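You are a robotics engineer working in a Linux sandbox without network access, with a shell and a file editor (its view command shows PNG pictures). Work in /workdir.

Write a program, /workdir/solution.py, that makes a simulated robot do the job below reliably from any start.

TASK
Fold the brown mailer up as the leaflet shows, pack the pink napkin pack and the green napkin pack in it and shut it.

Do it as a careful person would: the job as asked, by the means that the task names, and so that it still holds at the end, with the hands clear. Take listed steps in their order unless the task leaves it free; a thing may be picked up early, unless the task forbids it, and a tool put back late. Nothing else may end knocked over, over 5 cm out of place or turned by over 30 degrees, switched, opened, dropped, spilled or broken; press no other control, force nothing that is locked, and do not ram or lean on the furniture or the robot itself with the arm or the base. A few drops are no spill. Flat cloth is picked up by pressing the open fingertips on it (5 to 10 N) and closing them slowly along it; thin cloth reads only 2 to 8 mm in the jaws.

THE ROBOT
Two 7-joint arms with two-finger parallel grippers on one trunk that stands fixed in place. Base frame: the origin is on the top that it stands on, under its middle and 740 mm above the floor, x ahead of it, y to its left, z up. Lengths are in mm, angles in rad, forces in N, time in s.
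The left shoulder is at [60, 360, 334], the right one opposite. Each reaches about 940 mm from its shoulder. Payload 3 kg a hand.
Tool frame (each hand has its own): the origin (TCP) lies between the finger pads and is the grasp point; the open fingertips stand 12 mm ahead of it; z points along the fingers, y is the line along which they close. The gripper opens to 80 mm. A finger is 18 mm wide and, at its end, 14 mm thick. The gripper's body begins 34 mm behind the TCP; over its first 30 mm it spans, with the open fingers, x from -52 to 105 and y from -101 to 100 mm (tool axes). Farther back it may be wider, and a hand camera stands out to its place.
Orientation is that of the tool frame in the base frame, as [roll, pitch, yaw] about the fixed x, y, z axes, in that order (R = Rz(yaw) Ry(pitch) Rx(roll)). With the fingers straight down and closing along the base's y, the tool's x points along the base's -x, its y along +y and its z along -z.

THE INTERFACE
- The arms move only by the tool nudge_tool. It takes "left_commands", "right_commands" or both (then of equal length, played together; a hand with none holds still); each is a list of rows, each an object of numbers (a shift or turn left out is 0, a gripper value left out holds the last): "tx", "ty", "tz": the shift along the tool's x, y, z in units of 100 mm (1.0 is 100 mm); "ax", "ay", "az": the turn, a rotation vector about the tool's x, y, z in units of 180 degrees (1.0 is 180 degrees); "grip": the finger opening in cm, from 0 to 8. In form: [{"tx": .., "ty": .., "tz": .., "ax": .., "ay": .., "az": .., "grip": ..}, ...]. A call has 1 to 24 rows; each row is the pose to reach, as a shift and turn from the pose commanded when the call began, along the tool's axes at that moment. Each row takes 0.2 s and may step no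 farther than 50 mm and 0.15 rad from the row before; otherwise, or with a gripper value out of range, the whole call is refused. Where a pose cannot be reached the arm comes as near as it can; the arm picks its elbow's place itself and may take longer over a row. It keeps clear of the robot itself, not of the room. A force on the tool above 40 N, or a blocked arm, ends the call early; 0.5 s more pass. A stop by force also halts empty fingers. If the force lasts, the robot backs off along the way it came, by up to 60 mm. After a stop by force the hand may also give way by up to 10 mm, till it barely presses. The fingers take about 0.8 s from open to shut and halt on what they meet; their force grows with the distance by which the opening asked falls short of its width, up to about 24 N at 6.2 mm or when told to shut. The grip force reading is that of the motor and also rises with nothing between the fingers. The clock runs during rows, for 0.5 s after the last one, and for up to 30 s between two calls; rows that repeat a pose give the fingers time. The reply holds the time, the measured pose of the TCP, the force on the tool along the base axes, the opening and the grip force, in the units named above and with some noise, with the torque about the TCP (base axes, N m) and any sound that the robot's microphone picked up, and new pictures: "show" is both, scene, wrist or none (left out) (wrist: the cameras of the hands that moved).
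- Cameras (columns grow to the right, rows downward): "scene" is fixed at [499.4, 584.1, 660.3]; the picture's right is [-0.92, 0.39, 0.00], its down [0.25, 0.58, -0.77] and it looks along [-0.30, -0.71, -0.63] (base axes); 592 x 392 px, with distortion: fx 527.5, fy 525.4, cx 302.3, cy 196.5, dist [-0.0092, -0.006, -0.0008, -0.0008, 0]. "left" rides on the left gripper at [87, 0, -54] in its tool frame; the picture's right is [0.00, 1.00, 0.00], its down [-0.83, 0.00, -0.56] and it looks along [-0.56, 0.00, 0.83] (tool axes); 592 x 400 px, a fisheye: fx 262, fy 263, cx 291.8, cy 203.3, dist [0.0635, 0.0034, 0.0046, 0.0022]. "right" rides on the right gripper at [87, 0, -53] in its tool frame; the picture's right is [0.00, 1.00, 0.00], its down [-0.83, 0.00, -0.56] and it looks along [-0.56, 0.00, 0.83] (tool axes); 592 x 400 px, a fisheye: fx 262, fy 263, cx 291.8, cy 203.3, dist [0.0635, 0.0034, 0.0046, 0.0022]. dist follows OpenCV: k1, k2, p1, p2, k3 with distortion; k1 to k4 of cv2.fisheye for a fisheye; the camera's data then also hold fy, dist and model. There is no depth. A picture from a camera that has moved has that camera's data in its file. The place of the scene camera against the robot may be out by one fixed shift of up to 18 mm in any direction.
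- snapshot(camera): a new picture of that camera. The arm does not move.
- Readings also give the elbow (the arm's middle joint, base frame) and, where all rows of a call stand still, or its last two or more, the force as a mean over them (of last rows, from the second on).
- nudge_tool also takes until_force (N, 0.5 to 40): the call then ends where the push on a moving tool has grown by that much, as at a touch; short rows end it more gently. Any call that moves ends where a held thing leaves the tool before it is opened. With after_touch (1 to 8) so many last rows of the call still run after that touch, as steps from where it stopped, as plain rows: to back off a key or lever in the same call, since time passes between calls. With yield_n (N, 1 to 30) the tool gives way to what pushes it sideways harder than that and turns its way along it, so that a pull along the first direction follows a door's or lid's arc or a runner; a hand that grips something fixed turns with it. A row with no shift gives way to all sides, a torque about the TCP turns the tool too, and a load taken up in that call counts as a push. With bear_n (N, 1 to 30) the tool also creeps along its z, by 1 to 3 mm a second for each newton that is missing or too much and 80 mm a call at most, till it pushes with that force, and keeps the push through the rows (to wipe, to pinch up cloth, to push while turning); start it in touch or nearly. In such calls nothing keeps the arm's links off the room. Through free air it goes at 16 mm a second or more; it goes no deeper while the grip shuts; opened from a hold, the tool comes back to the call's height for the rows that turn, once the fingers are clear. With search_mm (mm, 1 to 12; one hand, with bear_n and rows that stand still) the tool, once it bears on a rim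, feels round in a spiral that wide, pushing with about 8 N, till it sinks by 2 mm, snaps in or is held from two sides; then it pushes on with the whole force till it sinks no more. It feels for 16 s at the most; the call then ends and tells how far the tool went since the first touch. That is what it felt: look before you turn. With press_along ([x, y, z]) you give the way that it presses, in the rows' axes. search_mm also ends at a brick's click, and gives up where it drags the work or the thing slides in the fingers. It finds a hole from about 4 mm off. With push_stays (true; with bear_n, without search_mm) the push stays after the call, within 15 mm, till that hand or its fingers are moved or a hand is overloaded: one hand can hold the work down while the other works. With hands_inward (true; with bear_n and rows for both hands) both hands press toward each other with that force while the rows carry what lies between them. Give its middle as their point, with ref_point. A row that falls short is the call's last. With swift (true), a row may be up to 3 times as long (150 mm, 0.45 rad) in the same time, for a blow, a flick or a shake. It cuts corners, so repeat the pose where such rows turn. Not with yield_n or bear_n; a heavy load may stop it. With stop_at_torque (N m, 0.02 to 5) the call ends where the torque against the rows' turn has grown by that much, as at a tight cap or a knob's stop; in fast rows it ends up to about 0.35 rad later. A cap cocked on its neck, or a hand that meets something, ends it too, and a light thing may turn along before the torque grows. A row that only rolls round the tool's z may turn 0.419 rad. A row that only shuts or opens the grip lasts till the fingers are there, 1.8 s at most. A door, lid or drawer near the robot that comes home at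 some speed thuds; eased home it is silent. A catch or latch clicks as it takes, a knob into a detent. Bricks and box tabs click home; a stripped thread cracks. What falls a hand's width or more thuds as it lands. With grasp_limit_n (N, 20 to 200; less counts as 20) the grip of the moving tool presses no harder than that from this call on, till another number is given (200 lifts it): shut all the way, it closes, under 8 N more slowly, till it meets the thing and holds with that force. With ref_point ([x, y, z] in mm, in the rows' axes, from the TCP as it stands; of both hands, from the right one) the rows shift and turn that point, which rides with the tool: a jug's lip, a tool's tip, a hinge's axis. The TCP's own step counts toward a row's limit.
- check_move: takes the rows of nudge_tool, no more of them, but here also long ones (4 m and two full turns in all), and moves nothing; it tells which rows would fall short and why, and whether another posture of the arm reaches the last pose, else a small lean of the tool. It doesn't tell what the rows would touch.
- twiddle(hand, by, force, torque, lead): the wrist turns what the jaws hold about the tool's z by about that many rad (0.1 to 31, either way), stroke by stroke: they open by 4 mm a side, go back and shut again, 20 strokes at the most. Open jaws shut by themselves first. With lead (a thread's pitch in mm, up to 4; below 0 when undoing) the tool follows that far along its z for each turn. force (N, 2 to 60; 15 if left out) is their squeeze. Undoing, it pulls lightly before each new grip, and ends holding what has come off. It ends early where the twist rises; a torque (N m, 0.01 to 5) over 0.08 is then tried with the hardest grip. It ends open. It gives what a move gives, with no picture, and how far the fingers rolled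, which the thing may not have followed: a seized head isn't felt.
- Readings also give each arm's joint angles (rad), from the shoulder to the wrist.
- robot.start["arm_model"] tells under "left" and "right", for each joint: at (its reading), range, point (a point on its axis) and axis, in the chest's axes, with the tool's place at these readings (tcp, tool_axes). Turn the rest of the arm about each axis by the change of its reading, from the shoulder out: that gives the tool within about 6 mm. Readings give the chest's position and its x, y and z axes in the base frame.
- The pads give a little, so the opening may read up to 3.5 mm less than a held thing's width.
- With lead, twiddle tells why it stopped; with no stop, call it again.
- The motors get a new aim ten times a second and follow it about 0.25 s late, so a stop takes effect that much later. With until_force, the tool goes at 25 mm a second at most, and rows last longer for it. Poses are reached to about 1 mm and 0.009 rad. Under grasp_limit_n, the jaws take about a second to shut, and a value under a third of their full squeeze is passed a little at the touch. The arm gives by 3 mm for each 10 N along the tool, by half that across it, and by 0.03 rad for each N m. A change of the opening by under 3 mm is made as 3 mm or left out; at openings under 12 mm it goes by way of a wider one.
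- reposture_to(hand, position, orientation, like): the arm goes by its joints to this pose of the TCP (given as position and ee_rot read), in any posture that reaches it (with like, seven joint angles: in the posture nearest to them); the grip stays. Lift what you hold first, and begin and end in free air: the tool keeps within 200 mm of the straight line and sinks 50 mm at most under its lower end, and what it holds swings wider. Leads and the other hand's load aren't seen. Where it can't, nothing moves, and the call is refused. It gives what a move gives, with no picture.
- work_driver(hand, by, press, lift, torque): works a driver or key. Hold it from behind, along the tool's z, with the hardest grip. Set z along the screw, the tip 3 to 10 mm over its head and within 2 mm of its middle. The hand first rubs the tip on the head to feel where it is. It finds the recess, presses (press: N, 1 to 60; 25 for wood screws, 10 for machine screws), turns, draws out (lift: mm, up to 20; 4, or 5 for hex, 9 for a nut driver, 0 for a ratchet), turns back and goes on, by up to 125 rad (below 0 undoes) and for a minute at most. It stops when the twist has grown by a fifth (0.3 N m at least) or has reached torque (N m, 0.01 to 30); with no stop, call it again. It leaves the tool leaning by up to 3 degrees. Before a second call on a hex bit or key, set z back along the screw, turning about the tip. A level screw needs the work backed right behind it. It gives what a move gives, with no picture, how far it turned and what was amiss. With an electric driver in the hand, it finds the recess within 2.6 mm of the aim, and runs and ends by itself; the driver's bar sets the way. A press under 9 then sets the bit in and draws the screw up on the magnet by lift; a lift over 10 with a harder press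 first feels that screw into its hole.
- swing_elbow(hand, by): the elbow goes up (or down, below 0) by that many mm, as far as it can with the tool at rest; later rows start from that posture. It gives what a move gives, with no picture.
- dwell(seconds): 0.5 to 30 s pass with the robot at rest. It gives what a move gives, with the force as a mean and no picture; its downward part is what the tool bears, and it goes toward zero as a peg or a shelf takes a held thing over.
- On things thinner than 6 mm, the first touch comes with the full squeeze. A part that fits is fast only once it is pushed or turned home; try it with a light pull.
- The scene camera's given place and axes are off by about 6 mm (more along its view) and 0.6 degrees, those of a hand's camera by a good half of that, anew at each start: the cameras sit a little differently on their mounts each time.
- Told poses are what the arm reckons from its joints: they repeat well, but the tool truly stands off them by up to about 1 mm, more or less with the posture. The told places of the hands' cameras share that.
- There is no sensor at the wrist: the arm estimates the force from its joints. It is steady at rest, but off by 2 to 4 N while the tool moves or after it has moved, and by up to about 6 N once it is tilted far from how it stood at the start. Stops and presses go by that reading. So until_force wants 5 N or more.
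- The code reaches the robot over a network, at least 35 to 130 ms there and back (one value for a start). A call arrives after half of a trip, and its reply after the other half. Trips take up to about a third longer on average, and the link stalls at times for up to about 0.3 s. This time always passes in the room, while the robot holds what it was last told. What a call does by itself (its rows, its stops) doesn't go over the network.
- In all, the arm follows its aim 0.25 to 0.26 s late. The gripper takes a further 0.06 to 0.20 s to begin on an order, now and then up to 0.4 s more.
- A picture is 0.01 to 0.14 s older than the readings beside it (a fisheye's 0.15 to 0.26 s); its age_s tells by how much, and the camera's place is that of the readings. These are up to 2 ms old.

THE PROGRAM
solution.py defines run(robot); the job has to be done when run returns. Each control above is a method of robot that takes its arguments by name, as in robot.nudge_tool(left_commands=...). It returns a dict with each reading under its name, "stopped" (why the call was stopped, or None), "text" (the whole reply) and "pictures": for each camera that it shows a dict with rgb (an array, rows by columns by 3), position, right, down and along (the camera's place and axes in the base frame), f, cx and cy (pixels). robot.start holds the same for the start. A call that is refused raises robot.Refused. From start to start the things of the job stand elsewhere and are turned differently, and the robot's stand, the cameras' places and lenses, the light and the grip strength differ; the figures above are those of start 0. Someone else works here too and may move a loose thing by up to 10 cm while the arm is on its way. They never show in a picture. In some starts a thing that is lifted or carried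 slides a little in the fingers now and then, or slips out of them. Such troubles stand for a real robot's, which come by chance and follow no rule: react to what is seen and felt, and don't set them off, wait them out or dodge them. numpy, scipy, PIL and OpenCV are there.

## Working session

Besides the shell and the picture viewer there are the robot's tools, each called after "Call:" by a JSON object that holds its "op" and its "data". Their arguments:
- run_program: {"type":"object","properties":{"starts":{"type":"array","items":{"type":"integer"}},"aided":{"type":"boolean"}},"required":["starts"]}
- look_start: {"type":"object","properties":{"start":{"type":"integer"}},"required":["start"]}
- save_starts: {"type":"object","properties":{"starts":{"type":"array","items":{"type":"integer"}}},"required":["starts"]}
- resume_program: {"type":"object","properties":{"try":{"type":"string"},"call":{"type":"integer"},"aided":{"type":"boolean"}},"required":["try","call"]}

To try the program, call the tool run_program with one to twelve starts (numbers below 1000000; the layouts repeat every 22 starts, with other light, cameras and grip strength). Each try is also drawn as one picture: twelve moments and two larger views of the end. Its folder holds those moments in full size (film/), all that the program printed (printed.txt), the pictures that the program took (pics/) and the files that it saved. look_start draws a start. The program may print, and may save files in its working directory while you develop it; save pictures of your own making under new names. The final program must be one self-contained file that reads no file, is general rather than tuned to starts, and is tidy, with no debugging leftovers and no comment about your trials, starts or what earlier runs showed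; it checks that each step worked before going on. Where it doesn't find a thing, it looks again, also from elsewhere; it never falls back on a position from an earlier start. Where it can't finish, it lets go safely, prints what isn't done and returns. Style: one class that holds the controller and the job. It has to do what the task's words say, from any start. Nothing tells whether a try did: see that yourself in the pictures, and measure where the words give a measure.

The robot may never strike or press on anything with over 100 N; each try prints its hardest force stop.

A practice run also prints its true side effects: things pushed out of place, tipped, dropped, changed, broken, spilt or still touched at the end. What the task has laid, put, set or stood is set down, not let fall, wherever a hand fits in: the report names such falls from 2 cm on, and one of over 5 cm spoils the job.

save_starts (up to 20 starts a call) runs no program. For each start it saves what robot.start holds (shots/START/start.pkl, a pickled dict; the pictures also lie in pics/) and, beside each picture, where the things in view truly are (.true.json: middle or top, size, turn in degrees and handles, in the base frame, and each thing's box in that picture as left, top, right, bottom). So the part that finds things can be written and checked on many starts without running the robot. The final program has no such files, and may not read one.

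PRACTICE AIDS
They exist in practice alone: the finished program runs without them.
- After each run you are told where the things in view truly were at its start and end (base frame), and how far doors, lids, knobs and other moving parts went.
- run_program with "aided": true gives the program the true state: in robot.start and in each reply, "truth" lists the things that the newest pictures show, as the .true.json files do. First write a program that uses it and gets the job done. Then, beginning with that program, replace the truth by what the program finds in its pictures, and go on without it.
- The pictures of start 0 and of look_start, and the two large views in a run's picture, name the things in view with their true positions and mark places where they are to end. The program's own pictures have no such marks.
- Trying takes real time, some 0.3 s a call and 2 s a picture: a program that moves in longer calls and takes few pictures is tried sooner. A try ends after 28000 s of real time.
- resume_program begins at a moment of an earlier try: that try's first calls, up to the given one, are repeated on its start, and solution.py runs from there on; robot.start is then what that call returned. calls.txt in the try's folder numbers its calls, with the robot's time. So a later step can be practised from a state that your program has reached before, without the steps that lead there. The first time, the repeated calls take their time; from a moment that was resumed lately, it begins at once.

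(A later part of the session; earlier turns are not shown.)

```bash
cd /workdir/dev; cat parts/6_job.py
```

```text
    # ---------------------------------------------------------------- placing the mailer

    def stations(self, tasks):
        """Places and tasks, best first: roomy for the arms, and near to where the mailer lies."""
        places = np.vstack([self.place, grid(range(190, 640, 25), range(-400, 401, 40), range(-180, 180, 15))])
        way = np.hypot(*(places - self.place)[:, :2].T) + np.abs(wrap(places[:, 2] - self.place[2]))
        cost = way / 100 + 5 * (way > 0)
        found = []
        for task in tasks:
            bound = np.minimum(self.room(places) + 10, AMPLE)
            bound[0] = AMPLE
            bound = np.minimum(bound, self.jut(lying(places), task))
            hand, strokes, holds, _ = task
            for arm, ways in [(OTHER[hand], holds)] * bool(holds) + [(hand, ways) for ways in strokes]:
                live = bound > 0
                ends = [[[way[index][-1] for index in (0, len(way) // 2)]] for way in ways]
                firsts = [self.sweep(arm, lying(places[live])[:, None] @ end[0][0][0], lying(places[live])[:, None])[0]
                          for end in ends]
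                bound[live] = np.minimum(bound[live], np.max(firsts, (0, 2)))
            order = np.argsort(cost - bound)
            order = order[bound[order] > 0]
            for start in range(0, min(len(order), 1000), 48):
                chunk = order[start:start + 48]
                if len(found) > 2 and bound[chunk[0]] - cost[chunk[0]] < found[2][0] + 2 + start / 48:
                    break
                value = np.minimum(self.plan(lying(places[chunk]), task)[0], bound[chunk])
                found += [(gap - cost[index], places[index], task) for gap, index in zip(value, chunk) if gap > 0]
                found.sort(key=lambda entry: -entry[0])
        return [entry[1:] for entry in found]

    def haul_plan(self, goal):
        """The best way to slide the mailer to goal by its front wall."""
        share = np.linspace(0, 1, 17)[:, None]
        routes = []
        turn = wrap(goal[2] - self.place[2])
        for swing in {turn, turn - 360 * np.sign(turn) * (abs(turn) > 110)}:
            straight = self.place + share * np.append(goal[:2] - self.place[:2], swing)
            routes += [straight + np.sin(np.pi * share) ** 0.7 * (*bow, 0)
                       for bow in grid((0, -50, 50, 110, 170), (0, -90, 90, -180, 180))]
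        routes = np.array(routes)
        room = self.room(routes)
        room = (room - np.minimum(room[:, [0, -1]].min(1, keepdims=True) - 15, 0)).min(1) + 5
        length = np.linalg.norm(np.diff(routes, axis=1), axis=-1).sum(1)
        keep = np.argsort(length / 60 - np.minimum(room, AMPLE))[:16]
        frames, best = lying(routes[keep]), (-999,)
        for hand, x, camera in itertools.product(HANDS, (-42, 42), (-1, 1)):
            stroke = self.wall_hold(x, 0, camera)
            above, hold = stroke[0][0][0], stroke[-1][-1][0]
            paths = np.concatenate([frames[:, :1] @ above, frames @ hold, frames[:, -1:] @ above], 1)
            least, first, _ = self.solo_sweep(hand, paths, frames[:, [0, *range(len(share)), -1]])
            gap = np.minimum(least, np.minimum(room[keep, None], AMPLE) + AMPLE / 2)
            score = gap - length[keep, None] / 60 - np.abs(SWIVELS)
            route, swivel = np.unravel_index(score.argmax(), score.shape)
            if min(gap[route, swivel], room[keep[route]]) > 0 and score[route, swivel] > best[0]:
                best = (score[route, swivel], hand, stroke, first[route, swivel], routes[keep[route]])
        return best[1:]

    def check_wall(self, hand):
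        self.grip(hand, 0)
        if not 0.6 < self.opening(hand) < 12:
            raise Setback("the card is not between the fingers")

    def take_wall(self, hand, stroke, joints):
        above, down, hold = stroke[:3]
        self.travel(hand, joints)
        self.glance(hand)
        self.move(hand, above + down, step=25)
        self.move(hand, hold, step=2)
        self.check_wall(hand)

    def leave_wall(self, hand, stroke):
        self.move(hand, shifted(stroke[2], z=1, gap=34) + stroke[2][:1] + stroke[1][1:], step=3)
        self.move(hand, stroke[1][:1] + stroke[0], step=20)

    def haul(self, hand, stroke, joints, route):
        self.rest(OTHER[hand])
        self.take_wall(hand, stroke, joints)
        self.move(hand, [(frame @ stroke[2][-1][0], 0) for frame in lying(route)], step=16, turn=4.5, frame=EYE)
        self.place = route[-1]
        self.leave_wall(hand, stroke)

    def prepare(self, tasks):
        """Bring the mailer to where one of the tasks can be done; give its hand and choices."""
        for _ in range(3):
            gap, choices, task = max(((*self.plan(lying(self.place)[None], task), task) for task in tasks),
                                     key=lambda plan: plan[0][0])
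            if gap[0] > AMPLE / 2:
                return task[0], choices
            for place, task in self.stations(tasks)[:8]:
                if np.array_equal(place, self.place):
                    return task[0], self.plan(lying(place)[None], task)[1]
                haul = self.haul_plan(place)
                if haul:
                    self.haul(*haul)
                    self.find_mailer()
                    gap, choices = self.plan(lying(self.place)[None], task)
                    if gap[0] > 0:
                        return task[0], choices
                    break
        raise Setback("there is no place where the arms can do the next step")

    # ---------------------------------------------------------------- folding

    def alone(self, ways, frame=None, hands=HANDS, **angles):
        """Take the hand that suits a stroke best to its start; gives the hand and the way."""
        mailer = EYE if self.place is None else lying(self.place)
        change = EYE if frame is None else np.linalg.inv(mailer) @ frame
        ways = [[[(change @ aim, gap) for aim, gap in leg] for leg in way] for way in ways]
        now, self.angles = self.angles, {**self.angles, **angles}
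        plans = [(*self.plan(mailer[None], (hand, [ways], [], [])), hand) for hand in hands]
        self.angles = now
        gap, choices, hand = max(plans, key=lambda plan: plan[0][0] - 5 * self.resting(plan[2]))
        if gap[0] < 0:
            raise Setback("no arm reaches the place")
        self.rest(OTHER[hand])
        self.travel(hand, choices[1][1])
        return hand, choices[1][0]

    def drag(self, shift):
        """Slide the flat blank by about this shift; the fingertips slip half of their way."""
        length = np.linalg.norm(shift)
        way = lying(self.place)[:2, :2].T @ unit(shift) * min(2 * length, length + 50, 150)
        starts = [start for start in grid((0, -50, 50), (30, -20)) if np.abs(start + 0.6 * way).max() < 105]
        hand, (above, near, down, end, away) = self.alone(
            [self.drag_stroke(start, way, camera) for start in starts for camera in (-1, 1)])
        self.glance(hand)
        self.move(hand, above + near, step=25)
        self.move(hand, down, step=1.5)
        eased = (self.measured(hand) - self.aim[hand])[2, 3] - 1.5
        try:
            self.move(hand, shifted(down, z=eased) + shifted(end, z=eased), step=5)
        except Setback:
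            pass
        self.rise(hand, 90)
        self.place = self.place + (*(0.55 * lying(self.place)[:2, :2] @ way), 0)

    def push_wall(self, hand, stroke, joints, **angles):
        above, under, push, away = stroke
        self.travel(hand, joints)
        self.move(hand, above + under, step=15)
        self.angles.update(angles)
        self.move(hand, push, step=10)
        self.wait(4)
        self.move(hand, away, step=20)

    def raise_wall(self, hand, choices, **angles):
        ((above, near, down), joints), *works = choices
        holder = OTHER[hand]
        self.rest(hand)
        self.travel(holder, joints)
        self.glance(holder)
        self.move(holder, above + near, step=25)
        self.move(holder, down, step=2)
        for work in works:
            self.push_wall(hand, *work, **angles)
        self.move(holder, above, step=20)

    def raise_front(self):
        push = self.wall_stroke((68, -59), (0, -1), 58.5, (-13, 143), -1)
        tasks = [(hand, [[mirrored(push, side)]],
                  [mirrored(self.press_stroke(-95, 20, (0, camera)), side) for camera in (1, -1)],
                  [(68 * side, -117, -JUT), (-95 * side, 20, 30)])
                 for hand in HANDS for side in (-1, 1)]
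        for _ in range(8):
            frames = lying(self.place)[None]
            gap, choices, task = max(((*self.plan(frames, task), task) for task in tasks), key=lambda plan: plan[0][0])
            if gap[0] > 3:
                return self.raise_wall(task[0], choices, **{"front wall": 82})
            edge = self.table[np.argmin(self.table[:, 2] - self.table[:, :2] @ self.place[:2])]
            self.drag(edge[:2] * (14 - self.jut(frames, task)[0]))
            self.find_mailer()
        raise Setback("the blank does not slide to the table's edge")

    def raise_back(self):
        strokes = [[self.wall_stroke((-45, 59), (0, 1), 225, (-10, 140), camera) for camera in (1, -1)],
                   [self.overfold_stroke(camera) for camera in (1, -1)]]
        tasks = [(hand, [[mirrored(way, side) for way in ways] for ways in strokes],
                  [mirrored(self.press_stroke(-195, 0, (-1, 0)), side)],
                  [(-45 * side, 275, -JUT), (-195 * side, -47, 3), (-195 * side, 47, 3), (0, 59, 5)])
                 for hand, side in SIDES.items()]
        self.raise_wall(*self.prepare(tasks), **{"back wall": 84, "lid": 5, "left back ear": -20, "right back ear": -20})

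    def fold_flap(self, hand, stroke, joints, name, angle):
        above, start, fold, away = stroke
        self.travel(hand, joints)
        self.move(hand, above + start, step=15)
        self.angles[f"{hand} {name}"] = angle
        self.move(hand, fold, step=8, turn=6)
        self.wait(4)
        self.move(hand, away, step=15)

    def side_task(self, side, strokes):
        sign = SIDES[side]
        return (side, [[mirrored(way, sign) for way in ways] for ways in strokes],
                [mirrored(self.wall_hold(-70, lean), sign) for lean in (0, 22)],
                [(210 * sign, -8, -JUT), (98 * sign, -8, 5), (-70 * sign, -59, 20)])

    def fold_side(self):
        sides = [side for side in SIDES if self.angles[f"{side} outer wall"] < 80]
        strokes = [[self.front_ear_stroke()], [self.swing_stroke(94.8, 28, 150, 27, gap) for gap in (80, 30)],
                   [self.wall_stroke((98.2, -8), (1, 0), 121, (-8, 70), 1)], [self.roll_stroke()]]
        hand, ((hold, hold_joints), front, back, flap, (roll, joints)) = self.prepare(
            [self.side_task(side, strokes) for side in sides])
        holder = OTHER[hand]
        self.rest(hand)
        self.take_wall(holder, hold, hold_joints)
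        self.move(holder, hold[3], step=2)
        self.fold_flap(hand, *front, "front ear", 88)
        self.fold_flap(hand, *back, "back ear", 88)
        self.push_wall(hand, *flap, **{f"{hand} outer wall": 38})
        above, under, lift, fold, down, squeeze, lock, loose, away = roll
        self.travel(hand, joints)
        self.move(hand, above + under, step=12)
        self.angles.update({f"{hand} {name}": 90 for name in ("outer wall", "wall top", "inner wall", "front ear", "back ear")})
        self.angles.update({"front wall": 89, "back wall": 89})
        self.move(hand, lift, step=9)
        self.move(hand, fold, step=5)
        self.move(hand, down, step=4)
        heard = self.move(hand, squeeze, step=1.2, turn=2)
        for _ in range(3):
            heard += self.move(hand, lock, step=1.6)
            if heard.count("click") >= 2:
                break
        self.move(hand, loose, step=5)
        self.move(hand, away, step=20)
        self.rest(hand)
        self.leave_wall(holder, hold)

    def fold_wing(self):
        sides = [side for side in SIDES if self.angles[f"{side} wing"] < WING_SET]
        swings = [self.swing_stroke(86, 112, 156, 10, gap) for gap in (80, 40)]
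        hand, ((hold, hold_joints), wing) = self.prepare(
            [(side, [[mirrored(way, SIDES[side]) for way in swings]],
              [mirrored(self.wall_hold(*hold), SIDES[side]) for hold in ((-5, 22), (-45, 0, 1))], INLAND) for side in sides])
        holder = OTHER[hand]
        self.rest(hand)
        self.take_wall(holder, hold, hold_joints)
        self.move(holder, hold[3], step=2)
        self.fold_flap(hand, *wing, "wing", 92)
        self.rest(hand)
        self.leave_wall(holder, hold)

    def kink_tuck(self):
        ways = [self.kink_stroke(camera) for camera in (1, -1)]
        hand, ((wall, wall_joints), (stroke, joints)) = self.prepare(
            [(side, [[mirrored(way, sign) for way in ways]],
              [mirrored(self.wall_hold(*hold), sign) for hold in ((-5, 22), (-20, 12, 1), (-5, 22, 1))], INLAND)
             for side, sign in SIDES.items()])
        above, down, hold, kink, away = stroke
        holder = OTHER[hand]
        self.rest(hand)
        self.take_wall(holder, wall, wall_joints)
        self.move(holder, wall[3], step=2)
        self.travel(hand, joints)
        self.move(hand, above + down, step=15)
        self.move(hand, hold, step=2)
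        self.check_wall(hand)
        self.angles.update(tuck=22, lid=1.5)
        self.move(hand, kink, step=5, turn=3)
        self.wait(4)
        self.move(hand, away, step=5, turn=4)
        self.rest(hand)
        self.leave_wall(holder, wall)

    def fold_tuck(self):
        ways = [self.tuck_stroke(camera) for camera in (1, -1)]
        hand, (above, start, fold, away) = self.alone(ways, tuck=100)
        self.glance(hand)
        self.move(hand, above + start, step=10)
        self.angles.update(tuck=62, lid=2)
        self.move(hand, fold[:4], step=3, turn=4)
        self.move(hand, fold[4:], step=4, turn=4)
        self.wait(4)
        self.move(hand, away, step=10, turn=6)

    def shut_lid(self):
        hand, (above, start, mount, ride, loose, shut, away) = self.alone([self.lid_stroke(camera) for camera in (1, -1)], lid=90, tuck=90)
        self.glance(hand)
        self.move(hand, above + start, step=8)
        self.angles.update(lid=90, tuck=89)
        self.move(hand, mount, step=4)
        for part in (ride[:6], ride[6:11], ride[11:16], ride[16:]):
            self.move(hand, part, step=4, turn=2)
        self.move(hand, loose, step=3)
        self.move(hand, shut, step=3)
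        self.wait(4)
        self.move(hand, away, step=10)

    # ---------------------------------------------------------------- packing

    def pick(self, hand, colour, stroke, joints):
        """Take up a pack; gives its pose in the tool's frame."""
        above, near, down = stroke
        self.rest(OTHER[hand])
        self.travel(hand, joints)
        self.move(hand, above, frame=lying(self.packs[colour]))
        planned, place = self.packs[colour], self.match_pack([self.shoot(hand)], colour)
        if place is None:
            raise Setback(f"the {colour} pack is not where it was")
        place[2] = planned[2] + wrap(2 * (place[2] - planned[2])) / 2
        self.packs[colour], frame = place, lying(place)
        if (np.abs(place - planned) > (15, 15, 12)).any():
            raise Setback(f"the {colour} pack has been moved")
        self.move(hand, above + near, step=20, frame=frame)
        self.move(hand, down, step=5, frame=frame, until_force=15)
        self.grip(hand, 0)
        self.carried = colour
        self.check_load(hand)
        self.move(hand, shifted(down, z=90, gap=0), step=15, frame=frame, laden=True)
        self.check_load(hand)
        return np.linalg.inv(down[0][0])

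    def check_load(self, hand):
        if abs(self.opening(hand) - PACK[1]) > 9:
            raise Setback(f"the {self.carried} pack is not in the hand")

    def remoteness(self, places):
        """How far places lie from the stretch of the table where the mailer is folded."""
        return np.linalg.norm(places[..., :2] - (self.table[self.table[:, 0].argmax(), 2] - 100, 0), axis=-1)

    def parking(self, hand, colour, stroke):
        """The worth of the best free spot for a pack, the spot, and the first posture there."""
        spots = grid(range(120, 640, 20), range(-760, 761, 20), [0])
        mailer = carry(lying(self.place), np.vstack(list(self.outlines(self.angles).values()))) * (1, 1, 0)
        spots = spots[np.min([
            self.on_table(spots) - 68, self.clutter_gap(spots[:, None], 75),
            self.box_gap(spots[:, None], 85, self.pack_boxes(colour) + ARM_FEET + POST),
            np.linalg.norm(spots[:, None] - mailer, axis=-1).min(1) - 110], 0) > 0]
        reach = np.linalg.norm(spots - self.as_right(hand, pose(SHOULDER))[:3, 3], axis=1)
        spots = spots[(reach > 290) & (reach < 760)]
        worth = np.minimum(self.remoteness(spots), 540) - np.linalg.norm(spots[:, :2] - self.packs[colour][:2], axis=1) / 20
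        upright = self.pick_stroke(np.sign(stroke[0][0][0][0, 3]), 0)
        for index in np.argsort(-worth)[::2]:
            places = spots[index] + grid([0], [0], range(0, 360, 45))
            least, first, _ = self.solo_sweep(hand, lying(places)[:, None] @ self.landmarks(stroke + upright),
                                              np.tile(lying(self.place), (len(places), 1, 1, 1)))
            score = np.minimum(least, 1.5 * AMPLE) - 2 * np.abs(SWIVELS) - 2 * np.abs(first[..., 6] + 0.8)
            best = np.unravel_index(score.argmax(), score.shape)
            if least[best] > AMPLE:
                return worth[index], places[best[0]], first[best]
        return -999, None, None

    def set_down(self, hand, stroke, spot, joints):
        above, near, down = stroke
        self.travel(hand, joints)
        self.check_load(hand)
        self.move(hand, shifted(above, gap=0) + shifted(near, gap=0), step=15, frame=lying(spot), laden=True)
        self.move(hand, shifted(down, z=1, gap=0), step=5, frame=lying(spot))
        self.packs[self.carried], self.carried = spot, None
        self.move(hand, shifted(down, z=1.5) * 5, frame=lying(spot))
        self.move(hand, above, step=20, frame=lying(spot))

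    def park(self, colour):
        """Lay a pack out of the mailer's way, where it is easy to take up again."""
        plans = []
        for hand in HANDS:
            ease, stroke, joints = self.grasp_plan(hand, colour, (0, -25, 25))
            if stroke:
                worth, *spot = self.parking(hand, colour, stroke)
                plans.append((worth + 3 * ease, hand, stroke, joints, spot))
        if not plans or max(plan[0] for plan in plans) < 0:
            raise Setback(f"no arm can lay the {colour} pack aside")
        _, hand, stroke, joints, spot = max(plans, key=lambda plan: plan[0])
        self.pick(hand, colour, stroke, joints)
        self.set_down(hand, stroke, *spot)
        place = self.match_pack([self.shoot(hand)], colour)
        if place is None:
            raise Setback(f"the {colour} pack does not lie where it was laid")
        self.packs[colour] = place

    def stow(self, colour):
        """Lay a pack in the mailer, beside the other one."""
        grasps = {hand: self.grasp_plan(hand, colour, [0]) for hand in HANDS}
        easiest = max(grasp[0] for grasp in grasps.values())
        if easiest == -999:
            return self.park(colour)
        other = next(iter(self.packed.values()), (-30, 0))
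        x, height = -30 * np.sign(other[0]), 21 + 3 * (abs(other[0]) < 23)
        hand, (_, (_, joints)) = self.prepare([(hand, [[self.stow_stroke(x)]], [], INLAND)
                                               for hand in HANDS if grasps[hand][0] > easiest - 12])
        held = self.pick(hand, colour, *grasps[hand][1:])
        self.travel(hand, joints)
        self.check_load(hand)
        corners = self.pack_rings(self.match_load(hand, held))
        above, over, down, loose, away = self.stow_stroke(x, -corners[..., 0].min(), corners[..., 2].max() - 12, height)
        self.glance(hand)
        self.move(hand, above + over, step=8, laden=True)
        self.move(hand, down, step=5, until_force=15)
        self.packs[colour], self.carried = self.place.copy(), None
        self.move(hand, loose * 4)
        self.move(hand, away, step=15)
        self.find_pack(colour, self.place[:2])

    # ---------------------------------------------------------------- the job

    def rolled(self):
        return sum(self.angles[f"{side} outer wall"] > 80 for side in SIDES)

    def let_go(self):
        """Free both hands and take them up and away."""
        for hand in HANDS:
            try:
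                if self.carried and abs(self.opening(hand) - PACK[1]) < 9:
                    stroke = self.pick_stroke(1, 0)
                    self.rise(hand, max(0, 120 - self.aim[hand][2, 3]))
                    self.set_down(hand, stroke, *self.parking(hand, self.carried, stroke)[1:])
                elif self.aim[hand][2, 3] < 240:
                    back = [(self.aim[hand] @ pose((0, 0, -1)), min(80, self.opening(hand) + 24))]
                    self.move(hand, back * 4 + [(back[0][0] @ pose((0, 0, -45)), None)], step=10, frame=EYE)
                    self.rise(hand, np.clip(170 - self.aim[hand][2, 3], 20, 100))
            except (Setback, self.robot.Refused) as setback:
                print(f"While letting go: {setback}.")
        self.carried = None

    def until(self, done, what, action, colour=None, attempts=4):
        """Repeat an action until the pictures show that it has worked."""
        for _ in range(attempts):
            if done():
                return
            try:
                action(colour) if colour else action()
            except (Setback, self.robot.Refused) as setback:
                print(f"Setback ({what}): {setback}.")
                near = min((self.aim[hand][:3, 3] for hand in HANDS), key=lambda point: point[2] + 999 * (point[2] > 335))[:2]
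                self.let_go()
                if colour:
                    self.find_pack(colour, near)
            else:
                if colour and not self.rolled():
                    continue
            self.find_mailer()
        if not done():
            raise Setback(f"{what} did not work")

    def run(self):
        def folded(name, least):
            return lambda: min(angle for panel, angle in self.angles.items() if panel.endswith(name)) > least

        self.survey()
        for colour in sorted(self.packs, key=lambda colour: -self.remoteness(self.packs[colour])):
            self.until(lambda: self.remoteness(self.packs[colour]) > 440, f"laying the {colour} pack aside", self.park, colour)
        self.until(folded("front wall", 68), "raising the front wall", self.raise_front)
        self.until(folded("back wall", 62), "raising the back wall", self.raise_back)
        self.until(folded("outer wall", 80), "rolling the side walls", self.fold_side)
        for colour in COLOURS:
            self.until(lambda: colour in self.packed, f"packing the {colour} pack", self.stow, colour, 6)
        self.until(folded("wing", WING_SET), "folding the lid's wings", self.fold_wing, attempts=5)
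        self.until(folded("tuck", 14), "creasing the tuck", self.kink_tuck)
        self.until(folded("tuck", 50), "folding the tuck", self.fold_tuck)
        self.until(folded("lid", 85), "shutting the lid", self.shut_lid)
        self.rest(*HANDS)
```

```bash
cd /workdir/dev; cat parts/4_see.py
```

```text
    # ---------------------------------------------------------------- seeing

    def shoot(self, hand):
        self.wait(0.5)
        return self.develop(hand, self.call("snapshot", camera=hand)["pictures"][hand])

    def develop(self, hand, picture):
        """A picture with its camera's pose and with the kind of each pixel, told by its colour."""
        frame = np.eye(4)
        frame[:3] = np.column_stack([picture[key] for key in ("right", "down", "along", "position")])
        rgb = picture["rgb"].astype(np.float32)
        shot = {**picture, "hand": hand, "frame": frame, "rgb": rgb}
        smooth = cv2.GaussianBlur(rgb, (0, 0), 0.8) + 2
        tint = np.log(smooth[..., [0, 2]] / smooth[..., [1]])
        if hand not in self.table_tints:
            near = self.sample(tint, self.project(shot, grid(range(0, 280, 10), range(-700, 701, 10), [0])))
            blueness = near[:, 1] - near[:, 0]
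            self.table_tints[hand] = np.median(near[blueness > np.percentile(blueness, 90) - 0.1], 0)
        tint -= self.table_tints[hand]
        shot["kind"] = np.argmin([np.linalg.norm(tint - own, axis=-1) for own in TINTS], 0).astype(np.uint8) + 1
        shot["kind"][smooth.max(-1) < 30] = UNSEEN
        return shot

    def project(self, shot, points, mount=None):
        """The pixels at which a hand's fisheye camera shows points (..., 3)."""
        frame = shot["frame"] @ (self.mounts[shot["hand"]] if mount is None else mount)
        local = (points - frame[:3, 3]) @ frame[:3, :3]
        off = np.hypot(local[..., 0], local[..., 1]) + 1e-9
        angle = np.arctan2(off, local[..., 2])
        scale = angle * np.polyval([*shot["dist"][3::-1], 1], angle ** 2) / off
        return local[..., :2] * scale[..., None] * (shot["f"], shot["fy"]) + (shot["cx"], shot["cy"])

    @staticmethod
    def sample(image, pixels):
        """An image's values at pixels (..., 2): blended if they are floats, and 0 outside of it."""
        order = int(image.dtype.kind == "f")
        layers = [map_coordinates(layer, np.moveaxis(pixels[..., ::-1], -1, 0), order=order)
                  for layer in np.moveaxis(np.atleast_3d(image), -1, 0)]
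        return np.stack(layers, -1) if image.ndim == 3 else layers[0]

    @staticmethod
    def rings(outline, thickness):
        """Points round the lower and the upper face of a flat thing."""
        corners = np.array([*outline, outline[0]], float)
        way = np.append(0, np.linalg.norm(np.diff(corners, axis=0), axis=1).cumsum())
        steps = np.sort(np.append(way[:-1], np.linspace(0, way[-1], 65 - len(way))[:-1] + 1))
        ring = [np.interp(steps, way, values) for values in corners.T]
        return np.array([np.column_stack([*ring, np.full(len(steps), z)]) for z in (0, thickness)])

    def mailer_rings(self, place, angles):
        frames = self.panel_frames(angles)
        return carry(lying(place) @ np.array([[frames[name]] for name in PANELS]), self.blank_rings)

    @staticmethod
    def silhouette(shot, rings):
        """The pixels that flat things (n, 2 faces, k, 2) cover."""
        mask = np.zeros(shot["kind"].shape, np.uint8)
        for faces in np.round(np.clip(rings, -2000, 2000) * 16).astype(np.int32):
            for face in (*faces, np.vstack([faces[0, :1], faces[1]])):
                cv2.fillPoly(mask, [face], 1, shift=4)
        return mask

    def edge_matches(self, shot, rings, kinds, reach):
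        """Which points of the rings lie on the silhouette's edge, where it is seen, and its normals."""
        inner, outer = kinds
        along = np.roll(rings, -1, -2) - np.roll(rings, 1, -2)
        normals = unit(along[..., ::-1] * (1, -1) + 1e-9)
        normals *= np.sign((normals * (rings - rings.mean(-2, keepdims=True))).sum((-1, -2), keepdims=True))
        points, normals = rings.reshape(-1, 2), normals.reshape(-1, 2)
        mask = self.silhouette(shot, rings)
        index = np.flatnonzero(self.sample(mask, points + 1.3 * normals) + self.sample(mask, points + 4 * normals) == 0)
        steps = np.arange(-reach - 2, reach + 2.1, 0.5)
        kind = self.sample(shot["kind"], points[index, None] + steps[:, None] * normals[index, None])
        edges = np.isin(kind[:, :-8], inner) & np.isin(kind[:, 8:], outer)
        nearest = np.where(edges, np.abs(steps[4:-4]), 99).argmin(1)
        edges &= np.abs(np.arange(edges.shape[1]) - nearest[:, None]) < 8
        seen = edges.sum(1) > 1
        index, edges = index[seen], edges[seen]
        points, normals = points[index], normals[index]
        points = points + normals * (edges @ steps[4:-4] / edges.sum(1))[:, None]
        colours = self.sample(shot["rgb"], points[:, None] + np.linspace(-2, 2, 9)[:, None] * normals[:, None])
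        change = colours[:, :1] - colours[:, -1:]
        change -= change.mean(-1, keepdims=True)
        share = ((colours - colours[:, -1:]) * change).sum(-1) / ((change ** 2).sum(-1) + 1e-6)
        return index, points + normals * (np.clip(share, 0, 1).sum(1, keepdims=True) / 2 - 2.25), normals

    def fit(self, shots, kinds, drawn, guess, spread, reaches=(12, 6, 3)):
        """The values, near guess, for which the silhouette drawn(values, shot) meets the edges seen."""
        def misfit(values):
            errors = [((drawn(values, shot).reshape(-1, 2)[index] - points) * normals).sum(-1) + FRINGE
                      for shot, (index, points, normals) in zip(shots, matches)]
            return np.concatenate([*errors, 2 * (values - guess) / spread])

        values = guess = np.array(guess, float)
        for reach in reaches:
            matches = [self.edge_matches(shot, drawn(values, shot), kinds, reach) for shot in shots]
            values = least_squares(misfit, values, loss="cauchy", f_scale=reach / 4, x_scale=spread, max_nfev=6).x
        self.debug = (matches, misfit(values), values)
        return values

    def mismatch(self, shot, rings, kinds):
        """The share of a silhouette in which the picture belies it."""
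        mask = self.silhouette(shot, self.project(shot, rings))
        inner, outer = (np.isin(shot["kind"], kind) for kind in kinds)
        blobs = cv2.connectedComponents(inner.astype(np.uint8))[1]
        inner &= np.isin(blobs, blobs[inner & (mask > 0)])
        disc = np.ones((5, 5), np.uint8)
        wrong = (outer & (cv2.erode(mask, disc) > 0)) | (inner & (cv2.dilate(mask, disc) == 0))
        return (wrong.sum() + 1) / (inner[mask > 0].sum() + 1)

    def search_mailer(self, shots, middle, angles):
        """The place near middle at which the mailer's silhouette covers the card seen best."""
        def best_of(places):
            at = carry(lying(places), points)
            return places[np.argmax(sum(self.sample(image, self.project(shot, at)).sum(1)
                                        for image, shot in zip(worth, shots)))]

        points = np.vstack(list(self.outlines(angles, 70).values()))
        worth = [cv2.blur(cv2.dilate((shot["kind"] == BROWN) - np.isin(shot["kind"], ROOM).astype(np.float32),
                                     np.ones((7, 7))), (9, 9)) for shot in shots]
        wide, narrow = range(-260, 261, 20), range(-15, 16, 5)
        places = [best_of(best_of(grid(wide, wide, [yaw]) + (*middle, 0)) + grid(narrow, narrow, (-4, 0, 4)))
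                  for yaw in range(-180, 180, 12)]
        return min(places, key=lambda place: sum(
            self.mismatch(shot, self.mailer_rings(place, angles), (BROWN, ROOM)) for shot in shots))

    def calibrate(self, shots):
        """Find the flat blank, and how the cameras sit on the hands."""
        def mount(values, hand):
            own = values[3:].reshape(2, 6)[HANDS.index(hand)]
            return pose(own[:3], own[3:])

        flat = self.mailer_rings((0, 0, 0), self.angles)
        values = self.fit(
            shots, (BROWN, ROOM), lambda values, shot: self.project(
                shot, carry(lying(values[:3]), flat), mount(values, shot["hand"])),
            [*self.place] + [0] * 12, [50, 50, 20] + [4, 4, 4, 0.4, 0.4, 0.4] * 2, (12, 6, 3, 3))
        self.place, self.mounts = values[:3], {hand: mount(values, hand) for hand in HANDS}

    def map_table(self, shots):
        """Find the table's edges, and what else stands on it."""
        def seen_as(*kinds):
            return np.isin(views, kinds).any(0)

        def opened(mask, size):
            return cv2.morphologyEx(mask.astype(np.uint8), cv2.MORPH_OPEN, np.ones((size // CELL | 1,) * 2, np.uint8))

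        views = np.array([self.sample(shot["kind"], self.project(shot, MAP)) for shot in shots])
        count, blobs, stats, _ = cv2.connectedComponentsWithStats(opened(seen_as(TABLE) & ~seen_as(FLOOR), 14))
        top = np.isin(blobs, [blob for blob in range(1, count) if stats[blob, cv2.CC_STAT_AREA] * CELL ** 2 > 12000])
        if not top.any():
            raise Setback("the table is not to be seen")
        corners = cv2.boxPoints(cv2.minAreaRect(MAP[top][:, :2].astype(np.float32))).astype(float)
        normals = unit(corners + np.roll(corners, 1, 0) - 2 * corners.mean(0))
        self.table = np.column_stack([normals, (normals * corners).sum(1)])
        flat = carry(np.linalg.inv(lying(self.place)), MAP)[..., :2]
        blank = np.zeros((600, 600), np.uint8)
        for *_, outline in PANELS.values():
            cv2.fillPoly(blank, [np.int32(outline) + 300], 1)
        known = seen_as(TABLE, PINK, GREEN) | (self.sample(blank, flat + 300) > 0)
        known |= (self.box_gap(MAP[:, :, None], 0, POST + ARM_FEET) < 15) | (self.on_table(MAP) < 0)
        unknown = opened(~known, 70)
        self.clutter = CELL * (cv2.distanceTransform(1 - unknown, cv2.DIST_L2, 5).clip(0, 999)
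                               - cv2.distanceTransform(unknown, cv2.DIST_L2, 5))

    def match_mailer(self, shots):
        """Fit the mailer's place and folds to pictures; gives how badly they match."""
        def badness(place, angles):
            return np.mean([self.mismatch(shot, self.mailer_rings(place, angles), (BROWN, ROOM)) for shot in shots])

        def refined(place, angles):
            names = [name for name in PANELS if abs(angles[name]) > 3 or name in moved]
            values = self.fit(shots, (BROWN, ROOM), lambda values, shot: self.project(shot, self.mailer_rings(
                values[:3], {**angles, **dict(zip(names, values[3:]))})),
                [*place] + [angles[name] for name in names], [30, 30, 10] + [8 if name in moved else 2 for name in names])
            place, angles = values[:3], {**angles, **dict(zip(names, values[3:]))}
            return badness(place, angles), place, angles

        def refolded(place, angles):
            for name in moved * 2:
                angles = min(({**angles, name: angle} for angle in (angles[name], *range(0, 100, 12))),
                             key=lambda trial: badness(place, trial) + abs(trial[name] - self.angles[name]) / 3e4)
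            return refined(place, angles)

        moved = [name for name in PANELS if abs(self.angles[name] - self.seen_angles[name]) > 0.01]
        found = [refined(self.place, self.angles)]
        if found[0][0] > GOOD_MATCH:
            found.append(refolded(*found[0][1:]))
        for angles in [self.angles] + [self.seen_angles] * bool(moved):
            if min(entry[0] for entry in found) > GOOD_MATCH:
                found.append(refined(self.search_mailer(shots, self.place[:2], angles), angles))
                found.append(refolded(*found[-1][1:]))
        return min(found, key=lambda entry: entry[0])

    def pack_rings(self, frame):
        return carry(frame, self.rings(grid((-1, 1), (-1, 1))[[0, 1, 3, 2]] * PACK[:2] / 2, PACK[2]))[None]

    def match_pack(self, shots, colour):
        """The place of a pack that lies flat in the pictures, or None."""
        kind = PINK + COLOURS.index(colour)
        cells = MAP[::2, ::2] + (0, 0, 12)
        found = []
        for shot in shots:
            mask = (self.sample(shot["kind"], self.project(shot, cells)) == kind) & (self.on_table(cells) > -30)
            mask = cv2.morphologyEx(mask.astype(np.uint8), cv2.MORPH_CLOSE, np.ones((5, 5), np.uint8))
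            for contour in cv2.findContours(mask, cv2.RETR_EXTERNAL, cv2.CHAIN_APPROX_SIMPLE)[0]:
                middle, size, yaw = cv2.minAreaRect(cells[contour[:, 0, 1], contour[:, 0, 0], :2].astype(np.float32))
                odd = np.abs(np.sort(size)[::-1] - PACK[:2]).sum()
                if odd < 45:
                    found.append((odd, [*middle, yaw + 90 * (size[0] < size[1])], shot))
        if not found:
            return None
        _, place, shot = min(found, key=lambda entry: entry[0])
        return self.fit([shot], ((kind, WHITE), (*ROOM, BROWN)), lambda values, shot: self.project(
            shot, self.pack_rings(lying(values))), place, (10, 10, 10), (8, 4, 3))

    def match_load(self, hand, held):
        """How the pack sits in the hand; held is how it was taken."""
        def slid(values):
            return pose((values[0], 0, values[1]), (0, values[2], 0)) @ held

        shot = self.shoot(hand)
        kinds = (PINK + COLOURS.index(self.carried), WHITE), (*ROOM, BROWN)
        tcp = self.measured(hand)
        guess = min(grid(range(-18, 19, 6), (0, 6), range(-12, 37, 8)), key=lambda values: np.abs(values).sum() / 2e3
                    + self.mismatch(shot, self.pack_rings(tcp @ slid(values)), (kinds[0][0], kinds[1])))
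        return slid(self.fit([shot], kinds, lambda values, shot: self.project(
            shot, self.pack_rings(tcp @ slid(values))), guess, (5, 3, 5)))

    # ---------------------------------------------------------------- looking

    def view(self, target, bearings, tilt, away, frame=EYE, hands=HANDS):
        """A picture of a point, from the first of these bearings that an arm reaches with ease."""
        ways = [self.view_stroke(target, bearing, tilt, away) for bearing in bearings]
        return self.shoot(self.alone(ways, frame, hands)[0])

    def tour(self, *stops):
        """Pictures of the whole table from both hands; each stop is written for the right hand."""
        return [self.view((x, y * sign), [bearing * sign + turn for turn in (0, -20, 20)], tilt, away, hands=[hand])
                for hand, sign in SIDES.items() for (x, y), bearing, tilt, away in stops]

    def survey(self):
        for hand in HANDS:
            self.rise(hand, max(0, TALLEST + 72 - self.aim[hand][2, 3]))
        self.rest(*HANDS)
        for _ in range(3):
            shots = self.tour(*OVERVIEWS, ((190, 0), -50, 30, 520), ((190, 0), 50, 30, 520))
            close = shots[1:4] + shots[5:]
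            self.place = self.search_mailer(close[1::2], (150, 0), self.angles)
            self.calibrate(close)
            rings = self.mailer_rings(self.place, self.angles)
            if max(self.mismatch(shot, rings, (BROWN, ROOM)) for shot in close) < FAIR_MATCH:
                break
        else:
            raise Setback("the flat mailer is not to be seen")
        self.map_table(shots)
        for colour in COLOURS:
            self.packs[colour] = self.match_pack(shots, colour)
            if self.packs[colour] is None:
                del self.packs[colour]
                self.find_pack(colour)

    def find_mailer(self):
        """Look where the mailer lies now, and how far its creases have folded."""
        frame, shots = lying(self.place), []
        target, tilt = ((0, 30), 30) if self.angles["back wall"] > 10 else ((0, 60), 20)
        for turn in (0, -50, 50):
            shots.append(self.view(target, np.add((-90, -70, -110, -50, -130, -20, -160), turn), tilt, 470, frame))
            if self.angles["tuck"] > 10:
                shots.append(self.view((0, 10), (-10, -170, 20, 160, -35, -145), 45, 480, frame))
            badness, place, angles = self.match_mailer(shots)
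            if badness < (FAIR_MATCH if turn else GOOD_MATCH):
                self.place, self.angles, self.seen_angles = place, angles, dict(angles)
                return
            shots = shots[-2:]
        raise Setback("the mailer does not look as it should")

    def find_pack(self, colour, near=None):
        """Look for a pack near a point first, then all over the table, and note where it lies."""
        looks = [lambda: self.tour(*OVERVIEWS), lambda: self.tour(((190, -300), 20, 25, 500), ((190, 0), 0, 25, 500))]
        if near is not None:
            looks.insert(0, lambda: [self.view(near, range(-180, 180, 45), 15, 400)])
        for look in looks:
            try:
                place = self.match_pack(look(), colour)
            except Setback:
                continue
            if place is not None:
                return self.note_pack(colour, place)
        raise Setback(f"the {colour} pack is not to be seen")

    def note_pack(self, colour, place):
        own = carry(np.linalg.inv(lying(self.place)), np.array([(*place[:2], 0)]))[0, :2]
        self.packs.pop(colour, None)
        if self.rolled() == 2 and (np.abs(own) < (75, 45)).all():
            self.packed[colour] = own
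        else:
            self.packs[colour] = place

    def glance(self, hand):
        """Make sure that the mailer still lies where it was seen."""
        shot = self.shoot(hand)
        rings = self.mailer_rings((0, 0, 0), self.angles)
        place = self.fit([shot], (BROWN, ROOM), lambda values, shot: self.project(shot, carry(lying(values), rings)),
                         self.place, (8, 8, 3), (24, 12, 6))
        return place, self.mismatch(shot, carry(lying(self.place), rings), (BROWN, ROOM)), self.mismatch(shot, carry(lying(place), rings), (BROWN, ROOM))
```

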